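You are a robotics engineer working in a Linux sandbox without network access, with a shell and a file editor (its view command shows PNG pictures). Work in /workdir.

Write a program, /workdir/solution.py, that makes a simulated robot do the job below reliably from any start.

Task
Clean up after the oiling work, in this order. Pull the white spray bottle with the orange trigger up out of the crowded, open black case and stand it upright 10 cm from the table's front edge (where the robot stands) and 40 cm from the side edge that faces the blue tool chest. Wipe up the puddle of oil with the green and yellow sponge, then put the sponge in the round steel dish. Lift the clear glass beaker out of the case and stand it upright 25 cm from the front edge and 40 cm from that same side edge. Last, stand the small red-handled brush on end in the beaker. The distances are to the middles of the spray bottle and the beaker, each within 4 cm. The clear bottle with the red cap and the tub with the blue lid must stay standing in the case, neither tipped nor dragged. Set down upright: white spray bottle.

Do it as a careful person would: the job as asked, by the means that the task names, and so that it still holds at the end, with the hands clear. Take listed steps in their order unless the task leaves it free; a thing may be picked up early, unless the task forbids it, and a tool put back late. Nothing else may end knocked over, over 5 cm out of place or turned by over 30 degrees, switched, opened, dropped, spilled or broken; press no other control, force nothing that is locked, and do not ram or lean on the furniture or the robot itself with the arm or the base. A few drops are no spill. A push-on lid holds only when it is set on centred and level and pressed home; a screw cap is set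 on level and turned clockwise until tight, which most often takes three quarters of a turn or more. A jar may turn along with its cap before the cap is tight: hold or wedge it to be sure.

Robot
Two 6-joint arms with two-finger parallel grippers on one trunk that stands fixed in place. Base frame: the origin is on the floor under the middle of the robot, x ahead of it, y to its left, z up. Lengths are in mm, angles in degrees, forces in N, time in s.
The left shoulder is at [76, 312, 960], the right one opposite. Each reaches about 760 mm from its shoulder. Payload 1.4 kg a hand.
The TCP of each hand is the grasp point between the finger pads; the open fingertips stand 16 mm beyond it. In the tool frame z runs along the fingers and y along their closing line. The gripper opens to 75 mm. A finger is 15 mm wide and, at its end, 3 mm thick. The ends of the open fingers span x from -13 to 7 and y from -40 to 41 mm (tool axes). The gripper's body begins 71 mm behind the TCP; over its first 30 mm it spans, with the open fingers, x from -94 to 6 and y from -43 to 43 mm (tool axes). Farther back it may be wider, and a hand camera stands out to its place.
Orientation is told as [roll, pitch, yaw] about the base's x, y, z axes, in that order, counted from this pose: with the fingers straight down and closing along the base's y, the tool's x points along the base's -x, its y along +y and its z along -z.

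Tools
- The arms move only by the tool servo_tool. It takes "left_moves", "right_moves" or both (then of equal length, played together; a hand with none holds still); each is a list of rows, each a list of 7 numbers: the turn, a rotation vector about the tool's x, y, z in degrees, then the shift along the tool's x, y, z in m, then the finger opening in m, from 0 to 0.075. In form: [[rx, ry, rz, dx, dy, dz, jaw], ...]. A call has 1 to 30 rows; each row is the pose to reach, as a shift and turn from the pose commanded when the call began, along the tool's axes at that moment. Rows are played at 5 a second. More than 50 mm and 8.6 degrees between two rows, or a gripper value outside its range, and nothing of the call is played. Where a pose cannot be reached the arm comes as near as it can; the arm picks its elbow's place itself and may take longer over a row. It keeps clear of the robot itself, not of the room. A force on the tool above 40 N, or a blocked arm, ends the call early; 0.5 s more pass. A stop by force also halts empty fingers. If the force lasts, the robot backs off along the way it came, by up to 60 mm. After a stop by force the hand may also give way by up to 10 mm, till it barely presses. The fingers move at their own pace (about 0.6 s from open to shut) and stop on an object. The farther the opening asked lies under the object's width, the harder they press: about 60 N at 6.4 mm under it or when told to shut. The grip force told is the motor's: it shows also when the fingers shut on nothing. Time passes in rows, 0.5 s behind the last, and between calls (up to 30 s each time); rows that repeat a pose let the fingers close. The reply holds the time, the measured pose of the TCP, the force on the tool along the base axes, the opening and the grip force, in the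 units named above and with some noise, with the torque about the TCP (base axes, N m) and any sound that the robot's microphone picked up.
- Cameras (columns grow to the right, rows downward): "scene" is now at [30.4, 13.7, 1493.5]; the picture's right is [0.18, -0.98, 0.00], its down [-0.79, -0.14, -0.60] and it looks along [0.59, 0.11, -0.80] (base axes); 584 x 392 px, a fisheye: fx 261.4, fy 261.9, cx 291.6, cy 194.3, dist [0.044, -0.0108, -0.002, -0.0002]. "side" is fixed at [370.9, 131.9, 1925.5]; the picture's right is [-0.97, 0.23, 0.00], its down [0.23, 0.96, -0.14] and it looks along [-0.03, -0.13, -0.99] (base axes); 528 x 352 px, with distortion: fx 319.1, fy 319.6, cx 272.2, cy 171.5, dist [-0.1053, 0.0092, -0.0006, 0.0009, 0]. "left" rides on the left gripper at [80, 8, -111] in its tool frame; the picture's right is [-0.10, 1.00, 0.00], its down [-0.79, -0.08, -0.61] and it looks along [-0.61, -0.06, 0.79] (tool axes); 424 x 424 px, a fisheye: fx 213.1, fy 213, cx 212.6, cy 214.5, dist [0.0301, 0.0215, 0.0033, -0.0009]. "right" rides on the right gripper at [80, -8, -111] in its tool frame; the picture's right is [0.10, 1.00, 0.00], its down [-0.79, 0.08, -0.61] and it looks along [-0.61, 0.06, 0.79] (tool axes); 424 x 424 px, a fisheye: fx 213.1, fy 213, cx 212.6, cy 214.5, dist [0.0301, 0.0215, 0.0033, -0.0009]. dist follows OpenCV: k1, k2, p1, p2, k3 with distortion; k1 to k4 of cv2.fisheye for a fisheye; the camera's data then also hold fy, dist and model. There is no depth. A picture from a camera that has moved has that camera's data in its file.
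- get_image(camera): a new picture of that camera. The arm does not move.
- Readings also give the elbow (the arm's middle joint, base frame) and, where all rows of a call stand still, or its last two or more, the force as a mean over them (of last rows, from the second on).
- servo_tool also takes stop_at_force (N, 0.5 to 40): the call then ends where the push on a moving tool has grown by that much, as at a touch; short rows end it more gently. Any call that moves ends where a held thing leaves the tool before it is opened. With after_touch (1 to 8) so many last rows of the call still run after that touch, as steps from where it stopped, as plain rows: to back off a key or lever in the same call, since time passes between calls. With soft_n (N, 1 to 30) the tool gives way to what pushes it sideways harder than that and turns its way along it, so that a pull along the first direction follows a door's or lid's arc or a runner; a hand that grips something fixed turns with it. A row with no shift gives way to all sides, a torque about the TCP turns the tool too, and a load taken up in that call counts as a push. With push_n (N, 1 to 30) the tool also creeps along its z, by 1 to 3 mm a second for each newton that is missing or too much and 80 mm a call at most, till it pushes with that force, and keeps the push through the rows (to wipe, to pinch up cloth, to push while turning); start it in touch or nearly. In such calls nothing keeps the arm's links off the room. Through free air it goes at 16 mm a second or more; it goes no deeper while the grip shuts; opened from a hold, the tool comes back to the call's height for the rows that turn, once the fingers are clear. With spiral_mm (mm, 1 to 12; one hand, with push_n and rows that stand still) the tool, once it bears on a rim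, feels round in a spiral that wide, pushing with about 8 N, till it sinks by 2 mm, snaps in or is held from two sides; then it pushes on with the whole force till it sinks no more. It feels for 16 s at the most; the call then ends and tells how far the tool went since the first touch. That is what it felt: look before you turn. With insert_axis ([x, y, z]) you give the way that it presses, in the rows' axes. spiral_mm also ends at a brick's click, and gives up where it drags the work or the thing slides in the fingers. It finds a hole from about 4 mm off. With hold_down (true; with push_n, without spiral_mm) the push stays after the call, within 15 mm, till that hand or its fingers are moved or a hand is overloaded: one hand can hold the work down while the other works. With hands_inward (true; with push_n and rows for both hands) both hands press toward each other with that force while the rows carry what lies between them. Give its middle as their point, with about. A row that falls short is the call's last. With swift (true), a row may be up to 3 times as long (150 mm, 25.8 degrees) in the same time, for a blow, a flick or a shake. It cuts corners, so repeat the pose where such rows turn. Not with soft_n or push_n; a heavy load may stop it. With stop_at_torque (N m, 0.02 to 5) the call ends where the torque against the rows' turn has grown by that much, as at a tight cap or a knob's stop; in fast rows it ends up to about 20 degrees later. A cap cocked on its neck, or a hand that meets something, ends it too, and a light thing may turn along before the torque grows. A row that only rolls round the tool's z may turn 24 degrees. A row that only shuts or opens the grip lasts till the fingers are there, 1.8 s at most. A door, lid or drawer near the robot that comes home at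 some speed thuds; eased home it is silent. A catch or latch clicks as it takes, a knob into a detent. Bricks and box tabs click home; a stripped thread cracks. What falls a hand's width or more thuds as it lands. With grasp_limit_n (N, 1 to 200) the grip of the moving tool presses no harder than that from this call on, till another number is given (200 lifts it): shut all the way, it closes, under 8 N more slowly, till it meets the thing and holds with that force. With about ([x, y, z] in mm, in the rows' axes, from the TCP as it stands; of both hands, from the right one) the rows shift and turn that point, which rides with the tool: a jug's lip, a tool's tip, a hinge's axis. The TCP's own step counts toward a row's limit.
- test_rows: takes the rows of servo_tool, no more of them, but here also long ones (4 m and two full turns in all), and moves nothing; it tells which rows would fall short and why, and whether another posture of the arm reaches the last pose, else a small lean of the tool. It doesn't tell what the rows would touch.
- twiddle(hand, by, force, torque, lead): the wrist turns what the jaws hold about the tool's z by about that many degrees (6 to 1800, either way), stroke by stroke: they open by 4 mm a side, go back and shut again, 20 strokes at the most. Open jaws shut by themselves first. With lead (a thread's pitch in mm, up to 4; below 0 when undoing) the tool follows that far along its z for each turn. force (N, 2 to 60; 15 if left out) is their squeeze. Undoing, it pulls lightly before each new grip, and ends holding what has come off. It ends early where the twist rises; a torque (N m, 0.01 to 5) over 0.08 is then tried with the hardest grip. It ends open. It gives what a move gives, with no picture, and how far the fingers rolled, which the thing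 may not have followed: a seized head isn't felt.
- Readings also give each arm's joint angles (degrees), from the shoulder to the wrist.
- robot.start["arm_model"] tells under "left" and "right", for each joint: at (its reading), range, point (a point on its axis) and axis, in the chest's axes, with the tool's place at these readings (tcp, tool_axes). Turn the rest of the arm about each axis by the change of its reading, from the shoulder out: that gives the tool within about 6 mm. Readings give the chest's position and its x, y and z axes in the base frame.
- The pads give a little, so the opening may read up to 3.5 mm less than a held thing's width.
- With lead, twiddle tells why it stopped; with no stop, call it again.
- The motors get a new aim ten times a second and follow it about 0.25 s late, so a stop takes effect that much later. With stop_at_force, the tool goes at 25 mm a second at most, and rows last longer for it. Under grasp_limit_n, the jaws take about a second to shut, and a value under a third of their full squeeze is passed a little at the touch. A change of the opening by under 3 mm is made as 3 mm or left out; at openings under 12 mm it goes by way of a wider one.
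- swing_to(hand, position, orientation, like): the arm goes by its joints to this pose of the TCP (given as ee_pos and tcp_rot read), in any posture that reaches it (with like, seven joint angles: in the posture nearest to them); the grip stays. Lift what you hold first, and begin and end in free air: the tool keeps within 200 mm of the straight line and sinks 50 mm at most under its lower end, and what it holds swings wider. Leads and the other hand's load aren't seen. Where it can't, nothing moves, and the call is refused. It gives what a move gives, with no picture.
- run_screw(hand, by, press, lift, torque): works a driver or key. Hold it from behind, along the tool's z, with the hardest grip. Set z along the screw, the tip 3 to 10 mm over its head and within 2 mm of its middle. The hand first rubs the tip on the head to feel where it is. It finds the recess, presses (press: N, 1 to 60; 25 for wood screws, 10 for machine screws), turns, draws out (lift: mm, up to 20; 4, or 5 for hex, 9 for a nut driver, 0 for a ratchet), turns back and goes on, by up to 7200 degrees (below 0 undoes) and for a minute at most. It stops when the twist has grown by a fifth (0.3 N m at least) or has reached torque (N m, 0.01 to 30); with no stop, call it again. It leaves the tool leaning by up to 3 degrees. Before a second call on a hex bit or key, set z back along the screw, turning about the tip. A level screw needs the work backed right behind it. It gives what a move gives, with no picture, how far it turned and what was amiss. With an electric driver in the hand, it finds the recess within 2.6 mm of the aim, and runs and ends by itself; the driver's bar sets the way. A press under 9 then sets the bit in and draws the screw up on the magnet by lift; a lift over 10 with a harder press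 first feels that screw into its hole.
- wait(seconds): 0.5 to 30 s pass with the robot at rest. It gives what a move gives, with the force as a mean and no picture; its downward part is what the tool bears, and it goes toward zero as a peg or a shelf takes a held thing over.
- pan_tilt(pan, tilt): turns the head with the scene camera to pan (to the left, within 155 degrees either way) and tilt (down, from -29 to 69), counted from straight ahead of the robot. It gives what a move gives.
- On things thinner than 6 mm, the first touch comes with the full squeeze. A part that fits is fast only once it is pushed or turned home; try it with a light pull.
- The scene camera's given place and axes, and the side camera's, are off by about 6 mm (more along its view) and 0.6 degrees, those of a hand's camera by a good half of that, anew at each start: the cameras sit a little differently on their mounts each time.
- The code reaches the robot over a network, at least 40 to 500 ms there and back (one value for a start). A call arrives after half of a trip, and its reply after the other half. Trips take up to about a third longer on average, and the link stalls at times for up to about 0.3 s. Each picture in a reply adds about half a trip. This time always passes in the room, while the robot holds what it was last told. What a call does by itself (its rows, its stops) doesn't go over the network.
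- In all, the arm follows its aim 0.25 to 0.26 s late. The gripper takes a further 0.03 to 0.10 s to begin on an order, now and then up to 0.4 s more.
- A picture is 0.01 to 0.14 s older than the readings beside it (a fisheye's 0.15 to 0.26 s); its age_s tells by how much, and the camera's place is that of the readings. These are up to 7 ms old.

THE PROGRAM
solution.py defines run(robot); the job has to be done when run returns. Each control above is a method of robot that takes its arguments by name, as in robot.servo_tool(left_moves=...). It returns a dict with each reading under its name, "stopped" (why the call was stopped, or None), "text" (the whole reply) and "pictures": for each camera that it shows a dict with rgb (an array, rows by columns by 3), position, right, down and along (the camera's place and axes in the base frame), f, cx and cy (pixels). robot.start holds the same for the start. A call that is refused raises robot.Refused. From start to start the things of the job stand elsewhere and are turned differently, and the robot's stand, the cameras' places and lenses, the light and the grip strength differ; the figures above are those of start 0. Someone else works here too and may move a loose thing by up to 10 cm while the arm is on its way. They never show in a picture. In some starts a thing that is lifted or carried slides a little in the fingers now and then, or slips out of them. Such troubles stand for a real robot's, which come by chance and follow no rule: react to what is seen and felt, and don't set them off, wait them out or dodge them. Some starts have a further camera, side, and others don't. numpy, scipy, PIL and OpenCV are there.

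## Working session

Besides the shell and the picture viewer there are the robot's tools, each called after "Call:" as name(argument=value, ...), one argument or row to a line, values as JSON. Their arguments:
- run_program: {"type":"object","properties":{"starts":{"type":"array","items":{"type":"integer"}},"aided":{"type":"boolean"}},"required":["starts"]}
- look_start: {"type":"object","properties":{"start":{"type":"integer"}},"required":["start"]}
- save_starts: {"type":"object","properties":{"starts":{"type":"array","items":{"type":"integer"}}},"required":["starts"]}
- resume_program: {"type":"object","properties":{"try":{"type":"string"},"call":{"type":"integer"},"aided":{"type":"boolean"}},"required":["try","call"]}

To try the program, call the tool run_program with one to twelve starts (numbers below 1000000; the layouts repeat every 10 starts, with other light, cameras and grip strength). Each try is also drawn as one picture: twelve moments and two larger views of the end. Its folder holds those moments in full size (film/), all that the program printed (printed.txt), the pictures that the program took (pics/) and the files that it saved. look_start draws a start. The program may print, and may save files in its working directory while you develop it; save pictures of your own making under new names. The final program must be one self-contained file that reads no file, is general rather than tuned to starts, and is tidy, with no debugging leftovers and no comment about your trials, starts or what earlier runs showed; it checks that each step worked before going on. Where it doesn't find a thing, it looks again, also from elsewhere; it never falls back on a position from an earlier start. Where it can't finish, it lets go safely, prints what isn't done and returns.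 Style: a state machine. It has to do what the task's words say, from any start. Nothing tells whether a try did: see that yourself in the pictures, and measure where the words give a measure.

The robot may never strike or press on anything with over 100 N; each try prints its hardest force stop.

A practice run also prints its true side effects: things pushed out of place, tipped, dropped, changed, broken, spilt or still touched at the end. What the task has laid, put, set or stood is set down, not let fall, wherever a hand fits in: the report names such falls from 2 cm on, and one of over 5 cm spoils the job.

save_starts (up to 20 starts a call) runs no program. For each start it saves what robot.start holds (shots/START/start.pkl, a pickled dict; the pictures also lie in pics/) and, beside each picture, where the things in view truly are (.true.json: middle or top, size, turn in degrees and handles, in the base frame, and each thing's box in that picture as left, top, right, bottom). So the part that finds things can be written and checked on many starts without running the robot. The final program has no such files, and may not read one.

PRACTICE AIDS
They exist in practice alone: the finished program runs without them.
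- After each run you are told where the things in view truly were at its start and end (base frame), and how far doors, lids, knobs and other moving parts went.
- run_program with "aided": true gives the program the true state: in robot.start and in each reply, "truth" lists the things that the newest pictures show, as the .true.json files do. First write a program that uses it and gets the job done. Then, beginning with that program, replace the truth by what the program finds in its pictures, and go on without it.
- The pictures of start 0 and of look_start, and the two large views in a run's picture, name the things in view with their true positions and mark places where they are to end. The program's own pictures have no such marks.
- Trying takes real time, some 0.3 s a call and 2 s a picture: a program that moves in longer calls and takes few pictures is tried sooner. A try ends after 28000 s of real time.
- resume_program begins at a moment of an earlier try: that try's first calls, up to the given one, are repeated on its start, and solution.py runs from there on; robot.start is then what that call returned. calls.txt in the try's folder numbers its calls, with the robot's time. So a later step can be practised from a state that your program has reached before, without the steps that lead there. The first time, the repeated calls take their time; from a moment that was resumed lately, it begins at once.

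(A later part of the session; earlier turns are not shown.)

View /workdir/v/a.png

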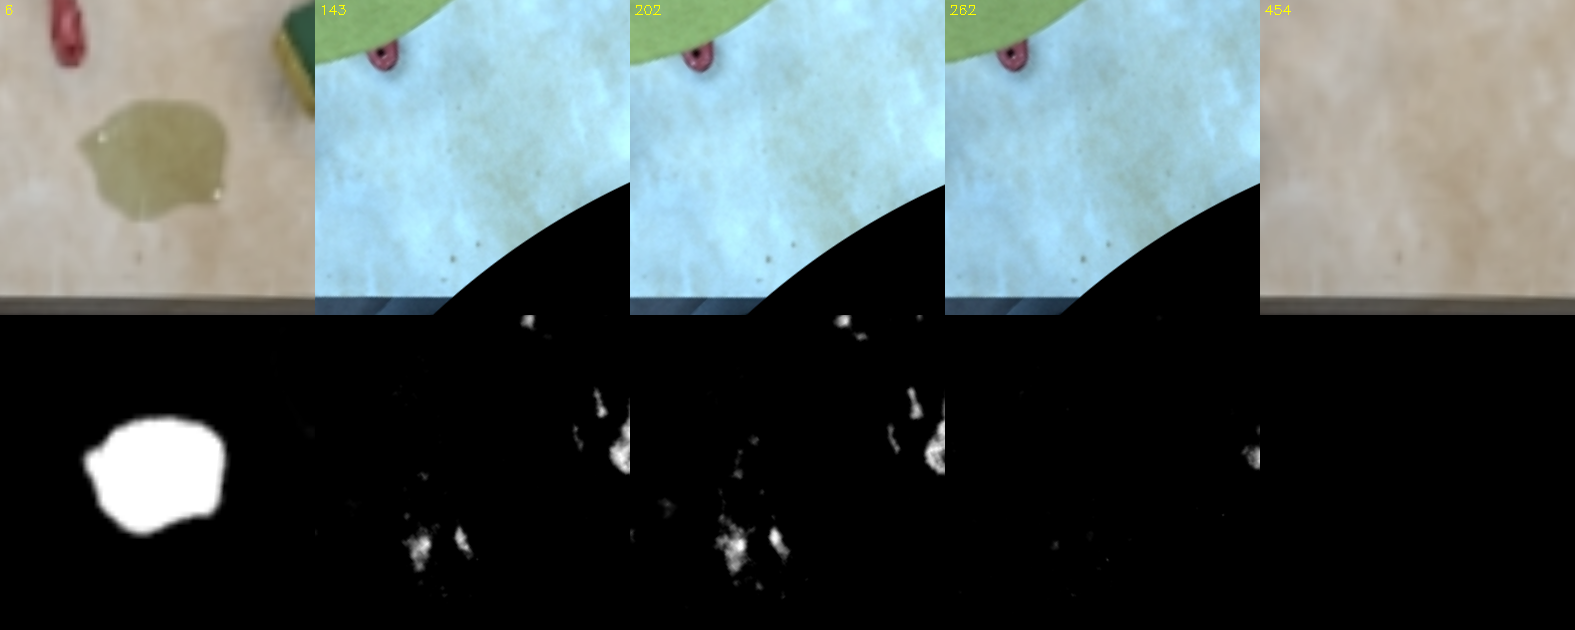

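```bash
cd /workdir; cat src/00_head.py src/10_geom.py src/20_view.py
```

```text
"""Clean up after the oiling work.

Lengths are in mm, angles in degrees, forces in N. A pose is a 4 x 4 matrix. All places are
told in the frame in which the head camera sees the table; each hand camera is tied to that
frame by the wood grain, which also calibrates its arm.
"""
import enum
import itertools
from collections import Counter
from dataclasses import dataclass, replace
from functools import cached_property

import cv2
import numpy as np
from scipy.spatial.transform import Rotation

TABLE_Z = 740.0
UP = np.array([0.0, 0.0, 1.0])


class Trouble(Exception):
    """A step did not work; the text says why."""


# ------------------------------------------------------------------ geometry

def shift(*offset):
    """The pose that only shifts, by x, y, z or by an array of such offsets."""
    offset = np.asarray(offset[0] if len(offset) == 1 else offset, float)
    pose = np.tile(np.eye(4), offset.shape[:-1] + (1, 1))
    pose[..., :3, 3] = offset
    return pose


def turn(*vector):
    """The pose that only turns, by a rotation vector or by an array of them."""
    vector = np.asarray(vector[0] if len(vector) == 1 else vector, float)
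    pose = shift(np.zeros_like(vector))
    matrices = Rotation.from_rotvec(vector.reshape(-1, 3), degrees=True).as_matrix()
    pose[..., :3, :3] = matrices.reshape(vector.shape + (3,))
    return pose


def framed(place, axes):
    """The pose at a place with these x, y and z axes."""
    return shift(place) @ turn(rotation_vector(np.array(axes, float).T))


def position(pose):
    return pose[..., :3, 3]


def rotation_vector(pose):
    vectors = Rotation.from_matrix(pose[..., :3, :3].reshape(-1, 3, 3)).as_rotvec(degrees=True)
    return vectors.reshape(pose.shape[:-2] + (3,))


def invert(pose):
    return np.linalg.inv(pose)


def transform(pose, points):
    """Points (n, 3) carried by one pose or by each of many."""
    return np.asarray(points) @ np.swapaxes(pose[..., :3, :3], -1, -2) + pose[..., None, :3, 3]


def raised(pose, height):
    return shift(0, 0, height) @ pose


def nudged(pose, change):
    """The pose turned about its own place by change[:3] and shifted by change[3:]."""
    result = turn(change[..., :3]) @ pose
    result[..., :3, 3] = position(pose) + change[..., 3:]
    return result


def difference(pose, base):
    """The change that nudges base into pose."""
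    return np.concatenate([rotation_vector(pose @ invert(base)),
                           position(pose) - position(base)], -1)


def line(start, end, step=30.0, step_angle=6.0):
    """Poses on the straight way from start (left out) to end."""
    change = difference(end, start)
    count = int(max(1, np.ceil(norm(change[3:]) / step), np.ceil(norm(change[:3]) / step_angle)))
    return nudged(np.tile(start, (count, 1, 1)), np.arange(1, count + 1)[:, None] / count * change)


def on_table(x, y, yaw=0.0):
    """The pose of a thing that stands on the table."""
    x, y, yaw = np.broadcast_arrays(x, y, yaw)
    return shift(np.stack([x, y, np.full(x.shape, TABLE_Z)], -1)) @ turn(yaw[..., None] * UP)


FINGERS_DOWN = turn(0, 180, 0)


def tool_pose(place, yaw=0.0, lean=0.0):
    """Fingers down at a place, closing level; a positive lean points them towards the yaw."""
    return shift(place) @ turn(0, 0, yaw) @ turn(0, -lean, 0) @ FINGERS_DOWN


def yaw_of(pose):
    return np.degrees(np.arctan2(pose[..., 1, 0], pose[..., 0, 0]))


def heading(vector):
    return float(np.degrees(np.arctan2(vector[1], vector[0])))


def wrap(angle, period=360.0):
    return (angle + period / 2) % period - period / 2


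def norm(vector):
    return np.linalg.norm(vector, axis=-1)


def grid(*axes):
    """All combinations of the given values, along a new last axis."""
    return np.stack(np.meshgrid(*axes, indexing="ij"), -1).astype(float)


def at_height(places, z):
    return np.concatenate([places, np.full(places.shape[:-1] + (1,), float(z))], -1)


def circle(radius, z, count=24, centre=(0, 0)):
    angles = np.linspace(0, 2 * np.pi, count, endpoint=False)
    return at_height(centre + radius * np.stack([np.cos(angles), np.sin(angles)], -1), z)


# ------------------------------------------------------------------ pictures

def blur(image, sigma):
    return cv2.GaussianBlur(image, (0, 0), sigma, borderType=cv2.BORDER_REFLECT)


def disc(radius):
    return cv2.getStructuringElement(cv2.MORPH_ELLIPSE, (2 * radius + 1,) * 2)


def sample(image, pixels):
    """The image at any array of (column, row) places; zero outside."""
    flat = np.asarray(pixels, np.float32).reshape(-1, 2)
    padded = np.pad(flat, ((0, -len(flat) % 1024), (0, 0))).reshape(-1, 1024, 2)
    values = cv2.remap(np.asarray(image, np.float32), padded, None, cv2.INTER_LINEAR)
    channels = image.shape[2:]
    return values.reshape((-1,) + channels)[:len(flat)].reshape(pixels.shape[:-1] + channels)


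def ramp(value, zero, one):
    """0 at zero, 1 at one, and straight in between."""
    return np.clip((value - zero) / (one - zero), 0, 1)


class View:
    """A fisheye picture with its camera's pose, and its colours relative to the table's wood."""

    def __init__(self, picture):
        self.rgb = picture["rgb"].astype(np.float32)
        self.focal = np.array([picture["f"], picture.get("fy", picture["f"])])
        self.centre = np.array([picture["cx"], picture["cy"]])
        self.distortion = np.asarray(picture.get("dist", np.zeros(4)), float)[:4]
        axes = [picture["right"], picture["down"], picture["along"]]
        self.pose = framed(picture["position"], axes)
        rows, columns = self.rgb.shape[:2]
        self.pixels = grid(np.arange(rows), np.arange(columns))[..., ::-1]
        self.open = (norm(self.pixels - self.centre) < 0.53 * columns).astype(np.float32)
        self.screen([])

    def _bend(self, angle):
        return 1 + angle ** 2 * np.polyval(self.distortion[::-1], angle ** 2)

    def project(self, points, pose=None):
        pose = self.pose if pose is None else pose
        local = (points - position(pose)) @ pose[:3, :3]
        radius = np.hypot(local[..., 0], local[..., 1]) + 1e-9
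        angle = np.minimum(np.arctan2(radius, local[..., 2]), 1.7)
        return local[..., :2] * (angle * self._bend(angle) / radius)[..., None] * self.focal \
            + self.centre

    def rays(self, pixels):
        offset = (pixels - self.centre) / self.focal
        radius = norm(offset) + 1e-9
        angle = radius
        for _ in range(6):
            angle = radius / self._bend(angle)
        local = np.concatenate([offset * (np.sin(angle) / radius)[..., None],
                                np.cos(angle)[..., None]], -1)
        return local @ self.pose[:3, :3].T

    def at(self, layer, points):
        return sample(layer, self.project(points))

    def _paint(self, image, points, value):
        outline = cv2.convexHull(self.project(points).round().astype(np.int32))
        cv2.fillConvexPoly(image, outline, value)
        cv2.polylines(image, [outline], True, value, 4)

    def hide(self, points):
        """Leave out what a body with these points covers; to be called before layers are read."""
        self._paint(self.open, points, 0)

    def screen(self, bodies):
        """From now on count what lies behind these convex bodies as out of sight."""
        self.depth = np.full(self.open.shape, 1e4, np.float32)
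        distances = [float(norm(body.mean(0) - position(self.pose))) for body in bodies]
        for index in np.argsort(distances)[::-1]:
            self._paint(self.depth, bodies[index], distances[index])

    def sees(self, points):
        """The pixels of points, and whether nothing known stands before them."""
        pixels = self.project(points)
        return pixels, norm(points - position(self.pose)) < sample(self.depth, pixels)

    def _wood_colour(self, image):
        """The colour of the pale pixels on the table; the hue is read from unclipped ones."""
        rays = self.rays(self.pixels[::2, ::2])
        reach = (TABLE_Z - self.pose[2, 3]) / np.minimum(rays[..., 2], -1e-3)
        x, y, _ = np.moveaxis(position(self.pose) + rays * reach[..., None], -1, 0)
        near = image[::2, ::2][(x > 200) & (x < 1000) & (abs(y) < 800)]
        near = near if len(near) > 200 else image.reshape(-1, 3)
        grey = near.mean(1)
        pale = near[grey > 0.72 * np.percentile(grey, 92)]
        wood = np.median(pale, 0)
        intact = pale[pale.max(1) < 250]
        if wood.max() > 250 and len(intact):
            red, green, blue = intact.T
            wood[1] = max(wood[1], wood[2] * np.median(green / blue) ** 0.85)
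            paling = (blue / green * wood[1] / wood[2]) ** 0.45
            wood[0] = max(wood[0], wood[1] * np.median(red / green * paling))
        return wood

    @cached_property
    def colour(self):
        """The logarithm of each channel over that of the wood; overexposed wood is filled in."""
        image = blur(self.rgb, 0.6) + 4
        red, green, blue = np.moveaxis(np.log(image / self._wood_colour(image)), -1, 0)
        clipped = ramp(image, 248, 255) * ramp(image[..., 2:], 257, 250)
        green += clipped[..., 1] * np.maximum(np.minimum(0.6 * blue, 0.1) - green, 0)
        red += clipped[..., 0] * np.maximum(np.minimum(green - 0.45 * (blue - green), 0.1) - red, 0)
        return np.dstack([red, green, blue])

    @cached_property
    def layers(self):
        """How much each pixel looks like each material, from 0 to 1."""
        light = self.colour.mean(2)
        red = self.colour[..., 0] - self.colour[..., 1]
        blue = self.colour[..., 2] - self.colour[..., 1]
        # The wood's grain cancels out in this mix.
        tinge = red + 0.45 * blue
        lit = ramp(light, -2.6, -2.0)
        layers = {
            "wood": ramp(light, -0.6, -0.35) * ramp(light, 0.4, 0.25) * ramp(abs(blue), 0.17, 0.11)
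            * ramp(abs(tinge), 0.08, 0.05),
            "green": ramp(red, -0.15, -0.45) * ramp(blue, 0.1, -0.05) * lit,
            "red": ramp(red, 0.15, 0.55) * ramp(blue, -0.25, -0.05) * lit,
            "orange": ramp(red, 0.05, 0.2) * ramp(blue, -0.2, -0.55) * lit,
            "foam": ramp(red + 0.75 * blue, -0.25, -0.31) * ramp(blue, 0.1, -0.05) * lit,
            "blue": ramp(blue - red, 0.29, 0.38) * ramp(blue, 0.1, 0.17) * ramp(light, -1.5, -1.1),
            "grey": ramp(blue - red, 0.06, 0.16) * ramp(blue - red, 0.5, 0.36)
            * ramp(light, -1.3, -0.9),
            "dark": ramp(light, -0.5, -1.2),
        }
        layers["oil"] = ramp(tinge, -0.025, -0.07) * ramp(blue, 0.03, -0.03) \
            * ramp(light, -0.8, -0.6) * (1 - cv2.dilate(blur(layers["foam"], 1.0), disc(4)))
        layers["white"] = layers["grey"] * ramp(light, -0.85, -0.5)
        layers["pale"] = np.maximum(layers["grey"], layers["orange"])
        layers["steel"] = ramp(blue - red, 0.08, 0.16) * ramp(blue - red, 0.5, 0.36) \
            * ramp(light, -1.5, -1.1)
        levels = np.clip(60 * light + 200, 0, 255).astype(np.uint8)
        near, far = ((cv2.medianBlur(levels, width) - 200.0) / 60 for width in (11, 91))
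        layers["gleam"] = ramp(light - near, 0.03, 0.3)
        layers["thread"] = ramp(near - light, 0.03, 0.2)
        shade = far - blur(light, 1.5)
        layers["shade"] = ramp(shade, 0.03, 0.12) * ramp(shade, 0.6, 0.4)
        return {name: (layer * self.open).astype(np.float32) for name, layer in layers.items()}

    @cached_property
    def edges(self):
        """The structure tensor of the brightness."""
        down, right = np.gradient(np.log(blur(self.rgb.mean(2), 0.7) + 25))
        return blur(np.dstack([right * right, right * down, down * down]), 1.0)

    def fingertip(self, expected):
        """The pixel of the fingertip near the expected one, if it stands out clearly."""
        zoom = 4
        steps = np.arange(-16, 16, 1 / zoom)
        light = sample(self.colour.mean(2), expected + grid(steps, steps)[..., ::-1])
        dark = light < -0.51
        labels = cv2.connectedComponents(dark.astype(np.uint8))[1]
        finger = dark & (labels == np.bincount(labels[-1][dark[-1]], minlength=2).argmax())
        top = finger.any(1).argmax()
        if not 4 * zoom < top < len(steps) - 4 * zoom:
            return None
        beyond = light[top - 4 * zoom:top - zoom][:, finger[top + zoom]]
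        if not 2 < finger[top + 3 * zoom].sum() / zoom < 7.5 or np.median(beyond) < -0.29:
            return None
        return expected + [steps[finger[top + 2 * zoom]].mean(), steps[top]]


def band_pass(values, mask, fine, wide):
    """The detail between two widths inside a mask, and the weight that it deserves."""
    mask = mask.astype(np.float32)
    near, far = blur(mask, fine), blur(mask, wide)
    detail = blur(values * mask, fine) / (near + 1e-3) - blur(values * mask, wide) / (far + 1e-3)
    return detail, np.clip(2 * near - 1, 0, 1) * mask


def fit_line(points, direction, within):
    """The point and direction of the line, near a direction, that most of the points lie on."""
    best = np.empty((0, 2))
    for angle in np.radians(np.arange(-within, within + 0.1, 0.25) + direction):
        across = points @ [-np.sin(angle), np.cos(angle)]
        order = np.sort(across)
        counts = np.searchsorted(order, order + 5) - np.arange(len(order))
        if counts.max() > len(best):
            best = points[abs(across - order[counts.argmax()] - 2.5) <= 2.5]
    if len(best) < 60:
        raise Trouble("an edge of the table is not in sight")
    return best.mean(0), np.linalg.svd(best - best.mean(0), full_matrices=False)[2][0]


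class Table:
    """The table top as the head camera sees it: its corner, its edges and its grain."""

    STEP = 2.5
    CELLS = at_height(grid(np.arange(100, 1100, STEP), np.arange(-750, 950, STEP)), TABLE_Z)
    COARSE, FINE = (2.8, 12.0), (1.2, 5.6)

    def __init__(self, views):
        self.grain = np.mean([view.at(self._grain(view), self.CELLS) for view in views], 0)
        wood = np.mean([view.at(view.layers["wood"], self.CELLS) for view in views], 0) > 0.6
        opened = cv2.morphologyEx(wood.astype(np.uint8), cv2.MORPH_OPEN, disc(2))
        count, labels, stats, _ = cv2.connectedComponentsWithStats(opened)
        if count < 2 or stats[1:, 4].max() * self.STEP ** 2 < 2e5:
            raise Trouble("the table is not in sight")
        top = labels == 1 + stats[1:, 4].argmax()
        front, along_front = fit_line(self._edge(top, 0), 90, 35)
        yaw = wrap(heading(along_front) - 90, 180)
        side, along_side = fit_line(self._edge(top, 1), yaw, 2)
        reach = np.linalg.solve(np.stack([along_front, -along_side], 1), side - front)[0]
        # x runs inwards from the front edge, y inwards from the edge beside the tool chest.
        self.corner = on_table(*(front + reach * along_front), yaw)
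        self.inside = transform(invert(self.corner), self.CELLS)[..., :2].min(-1)
        if (top & (self.inside < -20)).sum() > 400:
            raise Trouble("an edge of the table is hidden")
        self.wood = cv2.erode((wood & (self.inside > 0)).astype(np.uint8), disc(2)) > 0
        places = grid(np.arange(0, 560, 4), np.arange(0, 900, 4)).reshape(-1, 2)
        self.places = transform(self.corner, at_height(places, 0))[:, :2]

    @staticmethod
    def _grain(view):
        return 0.4 * view.colour[..., 1] + 0.6 * view.colour[..., 2]

    def _edge(self, top, axis):
        """The places where the top begins along an axis: the innermost steep fall of light."""
        light = np.moveaxis(np.exp(self.grain), axis, 0)
        top, cells = np.moveaxis(top, axis, 0), np.moveaxis(self.CELLS, axis, 0)
        points = []
        for column, first in enumerate(top.argmax(0)):
            if 6 < first < len(top) - 30 and top[first:first + 16, column].all():
                profile = light[first - 5:first + 16, column]
                level = np.median(profile[-5:])
                below = np.flatnonzero(profile[:-5] < 0.8 * level)
                if len(below):
                    last = below[-1]
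                    part = ramp(0.8 * level, profile[last], profile[last + 1] + 1e-6)
                    place = cells[first - 5 + last, column, :2].copy()
                    place[axis] += (part - 0.4) * self.STEP
                    points.append(place)
        if len(points) < 60:
            raise Trouble("an edge of the table is not in sight")
        return np.array(points)

    def spot(self, from_front, from_side):
        return transform(self.corner, [[from_front, from_side, 0]])[0, :2]

    def cell(self, places):
        return ((places[..., :2] - self.CELLS[0, 0, :2]) / self.STEP)[..., ::-1]

    def register(self, view, search):
        """The camera pose under which the view's grain lies on the table's, and how sure that is.

        With search, turns of several degrees are tried first. Returns None without a good match.
        """
        reach = norm(self.CELLS[..., :2] - position(view.pose)[:2])
        steep = reach < 2.3 * (view.pose[2, 3] - TABLE_Z)
        rows, columns = np.nonzero(steep & self.wood)
        if len(rows) < 1500:
            return None
        window = np.s_[rows.min():rows.max() + 1, columns.min():columns.max() + 1]
        cells, usable = self.CELLS[window], (steep & self.wood)[window]
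        wood = cv2.erode((view.layers["wood"] > 0.5).astype(np.uint8), disc(2))
        image = np.dstack([blur(self._grain(view), 0.8), wood])

        def laid_flat(pose, widths):
            seen = sample(image, view.project(cells, pose))
            return band_pass(seen[..., 0], usable & (seen[..., 1] > 0.9), *widths)

        pose = view.pose
        if search:
            pose = self._search_turn(pose, cells, *laid_flat(pose, self.COARSE))
        prior = np.diag([1 / 5.0 ** 2] * 3 + [1 / 25.0 ** 2] * 3)
        for widths in [self.COARSE] * 4 + [self.FINE] * 6:
            seen, weight = laid_flat(pose, widths)
            used = weight > 0.3
            if used.sum() < 1200:
                return None
            known = band_pass(self.grain[window], weight > 0, *widths)[0]
            seen *= known[used].std() / (seen[used].std() + 1e-9)
            slope = np.stack(np.gradient((seen + known) / 2, self.STEP), -1)[used]
            rays = cells[used] - position(pose)
            slope = np.column_stack([slope, -(slope * rays[:, :2]).sum(1) / rays[:, 2]])
            jacobian = np.hstack([np.radians(np.cross(rays, slope)), slope])
            miss = (seen - known)[used]
            scale = 1.48 * np.median(abs(miss)) + 1e-6
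            noise = 3.5 * widths[0] * scale * (1 + (miss / 2 / scale) ** 2)
            trust = weight[used] / noise ** 2
            information = jacobian.T * trust @ jacobian + prior
            pull = jacobian.T * trust @ miss - prior @ difference(pose, view.pose)
            step = 1.3 * np.linalg.solve(information, pull)
            pose = nudged(pose, step)
        match = np.corrcoef(np.clip([seen[used], known[used]], -0.04, 0.04))[0, 1]
        view.match = match, abs(step).max(), used.sum() #DEV
        settled = abs(step).max() < 0.6
        return (pose, np.linalg.inv(information)) if settled and match > 0.55 else None

    def _search_turn(self, pose, cells, seen, weight):
        """The turn of the camera, in coarse steps, under which the grain matches best."""
        chosen = np.flatnonzero(weight > 0.5)
        if len(chosen) < 500:
            return pose
        chosen = chosen[::max(1, len(chosen) // 1200)]
        values = np.clip(seen.ravel()[chosen], -0.04, 0.04)
        rays = cells.reshape(-1, 3)[chosen] - position(pose)
        steps = np.arange(-7.5, 7.6, 1.25)
        turns = grid(steps, steps, steps).reshape(-1, 3)
        pivot = transform(pose, [[0, 0, 135]])[0]
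        poses = shift(pivot) @ turn(turns) @ shift(-pivot) @ pose
        rays = transform(turn(turns), rays)
        origins = position(poses)[:, None]
        places = origins + rays * ((TABLE_Z - origins[..., 2]) / rays[..., 2])[..., None]
        known, known_weight = band_pass(self.grain, self.wood, *self.COARSE)
        known = sample(np.clip(known, -0.04, 0.04) * known_weight, self.cell(places))
        return poses[np.argmax(known @ values / (norm(known) + 1e-3))]
```

```bash
cd /workdir; cat src/30_things.py src/55_bench.py
```

```text
# ------------------------------------------------------------------ things

def patch(xs, ys, zs):
    return grid(*map(np.atleast_1d, (xs, ys, zs))).reshape(-1, 3)


def frame(half_x, half_y, z, corner=8, centre=(0, 0)):
    """Points along the straight parts of a rectangle's outline."""
    xs = np.linspace(corner - half_x, half_x - corner, 7)
    ys = np.linspace(corner - half_y, half_y - corner, 7)
    sides = [patch(xs, [-half_y, half_y], z), patch([-half_x, half_x], ys, z)]
    return np.vstack(sides) + [*centre, 0]


def flanks(profile, z, margin):
    """Points along both sides of a flat shape that is given as (x, half width)."""
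    return np.array([(x, side * (half + margin), z) for x, half in profile for side in (-1, 1)])


@dataclass(frozen=True, eq=False)
class Kind:
    """What a thing looks like and what room it takes, in its own frame on the table.

    solids: upright prisms (x, y, half x, half y, corner radius, bottom, top).
    colours: (layer, points, weight); a negative weight asks for the layer's absence. The first
        point of all is the one by which candidates are sought.
    rings: (radius, z, weight) of round outlines; faint: the least contrast that counts on them.
    aura: (layer, weight) for a layer that is to be absent just outside its silhouette.
    glass: whether it is clear: its walls gleam, and over wood its rim and base look dark.
    period: the turn after which it looks the same, 0 if it is round.
    enough: the likeness from which on it counts as seen.
    """
    name: str
    solids: tuple
    colours: tuple = ()
    rings: tuple = ()
    faint: float = 0.04
    aura: tuple = ()
    glass: bool = False
    period: float = 0.0
    enough: float = 0.7

    def _outlines(self, margin=0):
        """For each solid, points round it at each of several heights."""
        for x, y, half_x, half_y, radius, bottom, top in self.solids:
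            ring = circle(radius + margin, 0, 12)
            ring += np.sign(ring.round(3)) * [half_x - radius, half_y - radius, 0] + [x, y, 0]
            yield ring + np.linspace(bottom, top, 2 + (top - bottom) // 45)[:, None, None] * UP

    @cached_property
    def slabs(self):
        return [np.vstack(pair) for rings in self._outlines() for pair in zip(rings, rings[1:])]

    @cached_property
    def hull(self):
        return np.vstack([np.vstack(rings) for rings in self._outlines()])

    @cached_property
    def surroundings(self):
        points = np.vstack([np.vstack(rings) for rings in self._outlines(7)])
        return points[self.distance(points) > 5]

    def distance(self, points):
        """How far points in its frame lie outside it."""
        distances = []
        for x, y, half_x, half_y, radius, bottom, top in self.solids:
            beside = abs(points[..., :2] - [x, y]) - [half_x - radius, half_y - radius]
            beside = norm(np.maximum(beside, 0)) + np.minimum(beside.max(-1), 0) - radius
            above = np.maximum(points[..., 2] - top, bottom - points[..., 2])
            distances.append(np.hypot(np.maximum(beside, 0), np.maximum(above, 0))
                             + np.minimum(np.maximum(beside, above), 0))
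        return np.min(distances, 0)


HANDLE_PROFILE = ((-74, 9), (-64, 12), (-52, 11), (-38, 9), (-24, 8), (-10, 11), (0, 16), (8, 18))
BRISTLE_PROFILE = ((46, 20), (56, 20), (66, 20), (76, 20))
BRUSH_PARTS = (("red", HANDLE_PROFILE, (-82, 13), 4.5), ("dark", BRISTLE_PROFILE, (41, 83), 5.5))

SPRAY = Kind(
    "spray bottle", period=360, enough=0.7, aura=("white", 6),
    solids=((0, 0, 42, 26, 22, 0, 105), (0, 0, 30, 20, 18, 105, 150), (9, 0, 49, 12, 4, 150, 225)),
    colours=(("white", patch([8, -22, -7, 23, 40], [0, -10, 10], 223), 3),
             ("white", patch([-30, -10, 15, 42], [-11, 11], 204), 2),
             ("white", patch(-36, [-9, 0, 9], [190, 205]), 1),
             ("orange", patch([50, 56], [-6, 0, 6], 222), 2),
             ("pale", np.vstack([circle(1, z, 10) * [38, 22, 1] for z in (25, 85)]), 1.5),
             ("pale", circle(14, 172, 8), 1)))
SPONGE = Kind(
    "sponge", period=180, solids=((0, 0, 48, 33, 8, 0, 32),),
    colours=(("green", patch([0, -25, 25], [0, -15, 15], 31), 1),
             ("green", frame(45, 29.5, 31), 2), ("green", frame(51, 35.5, 31), -2)))
BRUSH = Kind(
    "brush", period=360, enough=0.66,
    solids=((-41, 0, 41, 12, 8, 0, 13), (41, 0, 42, 20, 3, 0, 13)),
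    colours=(("red", patch([-35, -78, -60, -20, -5, 9], 0, 10), 2),
             ("red", flanks(HANDLE_PROFILE, 8, -3), 2), ("red", flanks(HANDLE_PROFILE, 8, 4), -1.5),
             ("red", np.vstack([patch(17, [-10, 0, 10], 11), patch(-87, [-3, 3], 7)]), -1),
             ("dark", np.vstack([flanks(BRISTLE_PROFILE, 9, -3), patch([46, 79], [-8, 8], 9)]), 2),
             ("dark", np.vstack([flanks(BRISTLE_PROFILE, 6, 6), patch(89, [-8, 8], 6)]), -1)))
DISH = Kind(
    "dish", enough=0.58, solids=((0, 0, 75, 75, 75, 0, 42),), rings=((74, 42, 3), (62, 14, 2.5)),
    colours=(("steel", circle(30, 42, 12), 1.5), ("steel", circle(68, 42), 1),
             ("wood", circle(68, 42), -1), ("steel", circle(81, 42), -2)))
BEAKER = Kind(
    "beaker", enough=0.39, glass=True, faint=0.012, solids=((0, 0, 36, 36, 36, 0, 95),),
    rings=((34.5, 94, 3.5), (32, 3, 3)))
UPRIGHT_BRUSH = Kind("brush on end", solids=((0, 0, 30, 30, 30, 0, 172),))
BOTTLE = Kind(
    "clear bottle", enough=0.75, solids=((0, 0, 39, 39, 39, 0, 190), (0, 0, 22, 22, 22, 190, 247)),
    colours=(("red", circle(5, 246, 3), 1),
             ("red", np.vstack([circle(15, 245), circle(15, 227)]), 2),
             ("red", circle(34, 237), -1)))
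TUB = Kind(
    "tub", solids=((0, 0, 43, 43, 43, 0, 50),),
    colours=(("blue", circle(15, 49, 5), 1), ("blue", circle(39, 49), 2),
             ("blue", circle(50, 49), -1)))
CASE = Kind(
    "case", period=360, enough=0.7,
    solids=((0, 0, 92, 142, 28, 0, 28), (135, 0, 45, 142, 10, 0, 40), (225, 0, 47, 142, 28, 0, 52)),
    colours=(("dark", patch([200, 130, 250], [0, -100, 100], 40), 1),
             ("dark", np.vstack([frame(84, 135, 26, 30), frame(82, 135, 40, 30, (183, 0))]), 2),
             ("dark", np.vstack([patch(np.linspace(-60, 240, 9), [-150, 150], 28),
                                 patch([-112, 282], np.linspace(-100, 100, 6), 36)]), -2)))


@dataclass(frozen=True, eq=False)
class Thing:
    kind: Kind
    pose: np.ndarray
    score: float = 1.0

    @property
    def place(self):
        return position(self.pose)[:2]

    def agrees(self, other):
        change = difference(self.pose, other.pose)
        return norm(change[3:5]) < 14 and (not self.kind.period or abs(change[2]) < 12)

    def distance(self, points):
        return self.kind.distance((points - position(self.pose)) @ self.pose[:3, :3])


def colour_cue(view, layer, points, wanted=True):
    """How far each point shows a layer, or its absence, and how far it is in sight."""
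    pixels, unscreened = view.sees(points)
    seen = sample(view.layers[layer], pixels) * unscreened
    visible = sample(view.open, pixels) * unscreened
    return seen if wanted else visible - seen, visible


def edge_cue(view, points, tangents, faint):
    """How clearly an edge runs through each point along its tangent, and how far it is in sight."""
    pixels, unscreened = view.sees(points)
    along = view.project(points + tangents) - pixels
    u, v = np.moveaxis(along / (norm(along)[..., None] + 1e-9), -1, 0)
    uu, uv, vv = np.moveaxis(sample(view.edges, pixels), -1, 0)
    across = np.sqrt(np.maximum(uu * v * v - 2 * uv * u * v + vv * u * u, 0))
    lengthwise = np.sqrt(np.maximum(uu * u * u + 2 * uv * u * v + vv * v * v, 0))
    strength = np.maximum(across - lengthwise, 0)
    visible = sample(view.open, pixels) * unscreened
    return strength / (strength + faint + lengthwise) * visible, visible


def wall_points(view, poses, radius, top):
    """Points on both flanks of upright cylinders, as a view has them."""
    sight = (position(poses) - position(view.pose)) * [1, 1, 0]
    sine = np.minimum(radius / norm(sight), 1)[:, None]
    sight /= norm(sight)[:, None]
    beside = np.cross(UP, sight) * np.sqrt(1 - sine ** 2)
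    middles = position(poses) - radius * sight * sine
    feet = np.stack([middles + radius * beside, middles - radius * beside], 1)
    return (feet[:, :, None] + np.linspace(10, top - 8, 8)[:, None] * UP).reshape(len(poses), -1, 3)


def aura_cue(kind, view, poses, layer):
    """How far a layer is absent at those points round a thing whose sight lines pass it by."""
    points = kind.surroundings
    rays = points - transform(invert(poses), position(view.pose)[None])
    lines = points[:, None] + rays[:, :, None] / norm(rays)[..., None, None] \
        * np.arange(-200, 120, 25)[:, None]
    beside = kind.distance(lines).min(-1) > 5
    share = beside / np.maximum(beside.mean(-1, keepdims=True), 0.05)
    seen, visible = colour_cue(view, layer, transform(poses, points), wanted=False)
    return seen * share, visible * share


def likeness(kind, view, poses, thorough=True):
    """How well a view fits a thing of this kind at each of the poses, from 0 to 1."""
    cues = [(abs(weight), *colour_cue(view, layer, transform(poses, points), weight > 0))
            for layer, points, weight in kind.colours]
    for radius, z, weight in kind.rings:
        ring = circle(radius, z, 32)
        cues.append((weight, *edge_cue(view, transform(poses, ring), np.cross(UP, ring) / radius,
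                                       kind.faint)))
    if kind.glass:
        radius, top, _ = kind.rings[0]
        cues.append((2, *edge_cue(view, wall_points(view, poses, radius - 1, top), UP, kind.faint)))
        cues.append((2, *colour_cue(view, "gleam", wall_points(view, poses, radius - 2, top))))
        if poses[0, 2, 3] == TABLE_Z:
            base = np.vstack([circle(0.75 * radius, 2, 12), circle(0.35 * radius, 2, 6)])
            cues.append((3, *colour_cue(view, "thread", transform(poses, circle(radius, top, 32)))))
            cues.append((3, *colour_cue(view, "shade", transform(poses, base))))
    if kind.aura and thorough:
        cues.append((kind.aura[1], *aura_cue(kind, view, poses, kind.aura[0])))
    unknown = 0.72 * kind.enough
    fits = [seen.mean(-1) + unknown * (1 - visible.mean(-1)) for _, seen, visible in cues]
    return np.average(fits, 0, [weight for weight, *_ in cues])


def climb(rate, state, moves):
    """The best state near a first one, by ever finer moves, and its rating."""
    for step in (3, 3, 3, 1.5, 1.5, 0.7, 0.7, 0.35):
        ratings = rate(state + step * moves)
        state = state + step * moves[ratings.argmax()]
    return state, ratings.max()


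def locate(kind, views, places, floor=0.0):
    """The thing of this kind that fits the views best at one of the places, however poorly."""
    def rate(states, thorough=True):
        poses = raised(on_table(*states.T), floor)
        return np.mean([likeness(kind, view, poses, thorough) for view in views], 0)

    if kind.colours and not kind.rings:
        layer, points, _ = kind.colours[0]
        spots = at_height(places, TABLE_Z + floor + points[0, 2])
        hints = np.max([view.at(view.layers[layer], spots) for view in views], 0)
        places = places[np.argsort(-hints)[:max(40, (hints > 0.5).sum())]]
        places = places[::max(1, len(places) * int(max(1, kind.period / 10)) // 30000)]
    yaws = np.arange(0, kind.period or 1, 10)
    states = np.hstack([np.repeat(places, len(yaws), 0), np.tile(yaws, len(places))[:, None]])
    if kind.period:
        states[:, :2] -= transform(turn(states[:, 2:] * UP), points[:1])[:, 0, :2]
    batches = np.array_split(states, 1 + len(states) // 4000)
    scores = np.concatenate([rate(batch, thorough=False) for batch in batches])
    states = states[np.argsort(-scores)[:400]]
    scores = rate(states)
    moves = grid([0, -1, 1], [0, -1, 1], [0, -1, 1] if kind.period else [0]).reshape(-1, 3)
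    found = []
    for _ in range(3):
        first = states[scores.argmax()]
        alike = (norm(states[:, :2] - first[:2]) < 15) & (abs(wrap(states[:, 2] - first[2])) < 30)
        scores[alike] = -1
        state, score = climb(rate, first, moves)
        found.append(Thing(kind, raised(on_table(*state), floor), score))
    return max(found, key=lambda thing: thing.score)


def outline_cue(view, poses, layer, profile, ends, half_thickness):
    """How well a layer fills a flat part of the brush at each pose, seen from any side."""
    lengths, halves = np.array(profile, float).T
    spine = transform(poses, patch(lengths, 0, 6.5))
    across = np.cross(poses[:, None, :3, 0], spine - position(view.pose))
    across /= norm(across)[..., None]
    wide, thick = np.moveaxis(across @ poses[:, :3, 1:3], -1, 0)
    widths = np.hypot(halves * wide, half_thickness * thick)[..., None]

    def share(margin):
        tips = transform(poses, patch([ends[0] - margin, ends[1] + margin], 0, 6.5))
        sides = [spine + side * (widths + margin) * across for side in (-1, 1)]
        return view.at(view.layers[layer], np.hstack([tips, tips, *sides])).mean(1)

    return share(-3) - share(3)


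def locate_held_brush(views, expected):
    """The brush near the pose in which a hand is thought to hold it by the handle."""
    def poses_of(states):
        turns = np.insert(states[..., 3:], 0, 0, -1)
        return expected @ shift(states[..., :3] - [54, 0, 0]) @ turn(turns) @ shift(54, 0, 0)

    def rate(states):
        poses = poses_of(states)
        fits = [outline_cue(view, poses, *part) for view in views for part in BRUSH_PARTS]
        return np.mean(fits, 0) - 0.02 * ((states / [10, 12, 12, 8, 3]) ** 2).sum(1)

    steps = np.arange(-20, 21, 4)
    states = grid([0, -6, 6], steps, steps, steps, [0]).reshape(-1, 5)
    moves = grid(*[[0, -1, 1]] * 5).reshape(-1, 5)
    state, score = climb(rate, states[rate(states).argmax()], moves)
    return Thing(BRUSH, poses_of(state), score)
# ------------------------------------------------------------------ the bench

SPOTS = {SPRAY: (100, 400), BEAKER: (250, 400)}
CONTAINERS = {SPONGE: DISH, BRUSH: BEAKER}
FLOORS = {CASE: 3.0, DISH: 14.0}
OPAQUE = (SPRAY, BOTTLE, TUB, SPONGE)
SHARING = ({SPONGE, DISH}, {BRUSH, BEAKER}, {UPRIGHT_BRUSH, BEAKER})


class Bench:
    """What is known of the table: the things on it, the puddle and the bare wood."""

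    def __init__(self, views):
        self.table = Table(views)
        keep('table', corner=self.table.corner) #DEV
        self.things = {}
        for kind in (CASE, BOTTLE, SPRAY, TUB, SPONGE, BRUSH, DISH):
            self.sight(kind, views)
        if CASE not in self.things:
            raise Trouble("the case is not in sight")
        oil = cv2.morphologyEx(self.oil_in(views), cv2.MORPH_OPEN, disc(3))
        count, labels, stats, _ = cv2.connectedComponentsWithStats(oil)
        if count < 2:
            raise Trouble("the puddle is not in sight")
        self.puddle = (labels == 1 + stats[1:, 4].argmax()).astype(np.uint8)
        bare = self.table.wood | (cv2.dilate(self.puddle, disc(5)) > 0)
        for kind in {SPONGE, BRUSH} & set(self.things):
            bare |= self.things[kind].distance(self.table.CELLS + 5 * UP) < 22
        bare &= self.table.inside > 0
        self.room = cv2.distanceTransform(bare.astype(np.uint8), cv2.DIST_L2, 5) * self.table.STEP

    def floor(self, kind, place):
        """How far over the table a thing stands at a place."""
        for holder, height in FLOORS.items():
            if holder is not kind and holder in self.things:
                if self.things[holder].distance(at_height(place, TABLE_Z + 26)) < -1:
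                    return height
        return 0.0

    def _screen(self, views, kind=None):
        bodies = [transform(thing.pose, slab) for thing in self.things.values()
                  if thing.kind in OPAQUE and thing.kind is not kind for slab in thing.kind.slabs]
        for view in views:
            view.screen(bodies)

    def sight(self, kind, views, around=None, within=130.0):
        """Locate a thing, anywhere or around a place; tells whether it was found."""
        known, places = self.things.get(kind), self.table.places
        if around is not None:
            places = places[norm(places - around) < within]
        for other in self.things.values():
            pair = {kind, other.kind}
            if other is not known and CASE not in pair and pair not in SHARING:
                places = places[other.distance(at_height(places, TABLE_Z + 8)) > 12]
        if not len(places):
            return False
        self._screen(views, kind)
        floor = 0.0 if around is None else self.floor(kind, around)
        thing = locate(kind, views, places, floor)
        if self.floor(kind, thing.place) != floor:
            nearest = places[np.argsort(norm(places - thing.place))[:180]]
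            thing = locate(kind, views, nearest, self.floor(kind, thing.place))
        note('sight', kind.name, round(thing.score, 2), thing.place, yaw_of(thing.pose).round(), 'err', _error(self, thing)) #DEV
        if known and kind.period == 180 and abs(wrap(yaw_of(thing.pose) - yaw_of(known.pose))) > 90:
            thing = replace(thing, pose=thing.pose @ turn(0, 0, 180))
        if thing.score < kind.enough * (0.8 if known and thing.agrees(known) else 1.0):
            return False
        self.things[kind] = thing
        return True

    def refresh(self, kind, views):
        """Locate a thing near where it was; tells whether it was found."""
        return kind in self.things and self.sight(kind, views, self.things[kind].place)

    def gap_in_case(self):
        """The middle of the room that the opaque things leave in the case."""
        points = patch(np.arange(-55, 56, 5), np.arange(-105, 106, 5), 45)
        points = transform(self.things[CASE].pose, points)
        room = np.full(len(points), 50.0)
        for kind in {BOTTLE, SPRAY, TUB} & set(self.things):
            room = np.minimum(room, self.things[kind].distance(points))
        return points[room > room.max() - 10].mean(0)

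    @property
    def puddle_places(self):
        return self.table.CELLS[self.puddle > 0]

    def oil_in(self, views):
        """The cells of the table that show oil."""
        cells = self.table.CELLS
        self._screen(views)
        oil = blur(np.mean([colour_cue(view, "oil", cells)[0] for view in views], 0), 0.6) > 0.4
        oil &= (self.table.inside > 5) & (cells[..., 0] < 750)
        for thing in self.things.values():
            oil &= thing.distance(cells + 5 * UP) > 12
        return oil.astype(np.uint8)

    def oil_left(self, view):
        """The places in and round the puddle that still show oil; None if it is partly hidden."""
        cells = self.table.CELLS
        left = cells[(self.oil_in([view]) & cv2.dilate(self.puddle, disc(7))) > 0]
        note('oil', len(left), colour_cue(view, "oil", cells[self.puddle > 0])[1].mean()) #DEV
        if len(left) >= 5:
            return left
        return left[:0] if colour_cue(view, "oil", self.puddle_places)[1].mean() > 0.9 else None

    def target(self, kind):
        """The place where a thing belongs."""
        if kind in SPOTS:
            return self.table.spot(*SPOTS[kind])
        return self.things[CONTAINERS[kind]].place

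    def in_place(self, kind):
        """Whether the spray bottle, the beaker or the sponge was last seen where it belongs."""
        return kind in self.things and norm(self.things[kind].place - self.target(kind)) < 26

    def sponge_in_dish(self, view):
        """Whether the sponge shows in the dish's mouth, whichever way up it lies."""
        points = patch(np.arange(-60, 61, 5), np.arange(-60, 61, 5), 44)
        points = transform(self.things[DISH].pose, points[norm(points[:, :2]) < 60])
        note('sponge in dish', view.at(view.layers["foam"], points).mean().round(2)) #DEV
        return view.at(view.layers["foam"], points).mean() > 0.15

    def brush_stands(self, views):
        """Whether all views show the red handle at the same places in the beaker's mouth."""
        points = patch(np.arange(-32, 33, 4), np.arange(-32, 33, 4), np.arange(98, 130, 4))
        points = transform(self.things[BEAKER].pose, points[norm(points[:, :2]) < 33])
        red = np.min([view.at(view.layers["red"], points) for view in views], 0) > 0.4
        note('brush stands', red.sum()) #DEV
        return red.sum() >= 8

    def goals(self, kind):
        """The poses in which a thing may be set down where it belongs, with a cost for each."""
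        tilts, offsets, pivot, stance = (0,), (0,), 0, np.eye(4)
        if kind is BRUSH:
            tilts, pivot, stance = (-12, 0, 12), 44, turn(0, 90, 0) @ shift(-43, 0, -6)
        elif kind is SPONGE:
            tilts, offsets, pivot = (-16, -8, 0, 8, 16), (0, -9), 12
        yaws, tilts, offsets = grid(np.arange(0, 360, 15), tilts, offsets).reshape(-1, 3).T
        x, y = self.target(kind)
        pivots = raised(on_table(x + offsets, y, yaws), pivot)
        costs = abs(tilts) / 24 + abs(offsets) / 25
        return pivots @ turn(tilts[:, None] * [0, 1, 0]) @ stance, costs

    def free_poses(self, kind, around):
        """Poses near a place in which a thing would rest on bare wood, with a cost for each."""
        offsets = np.arange(-180, 181, 30)
        x, y, yaws = grid(offsets, offsets, np.arange(0, 360, 20)).reshape(-1, 3).T
        poses = on_table(around[0] + x, around[1] + y, yaws)
        points = transform(poses, kind.hull)
        room = [sample(self.room, self.table.cell(points))]
        room += [thing.distance(points) - 10 for thing in self.things.values()]
        room = np.min(room, (0, -1))
        costs = 2 * shortfall(room, 35) + (np.hypot(x, y) / 250) ** 2
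        best = np.argsort(np.where(room > 8, costs, np.inf))[:min(300, (room > 8).sum())]
        return poses[best], costs[best]
```

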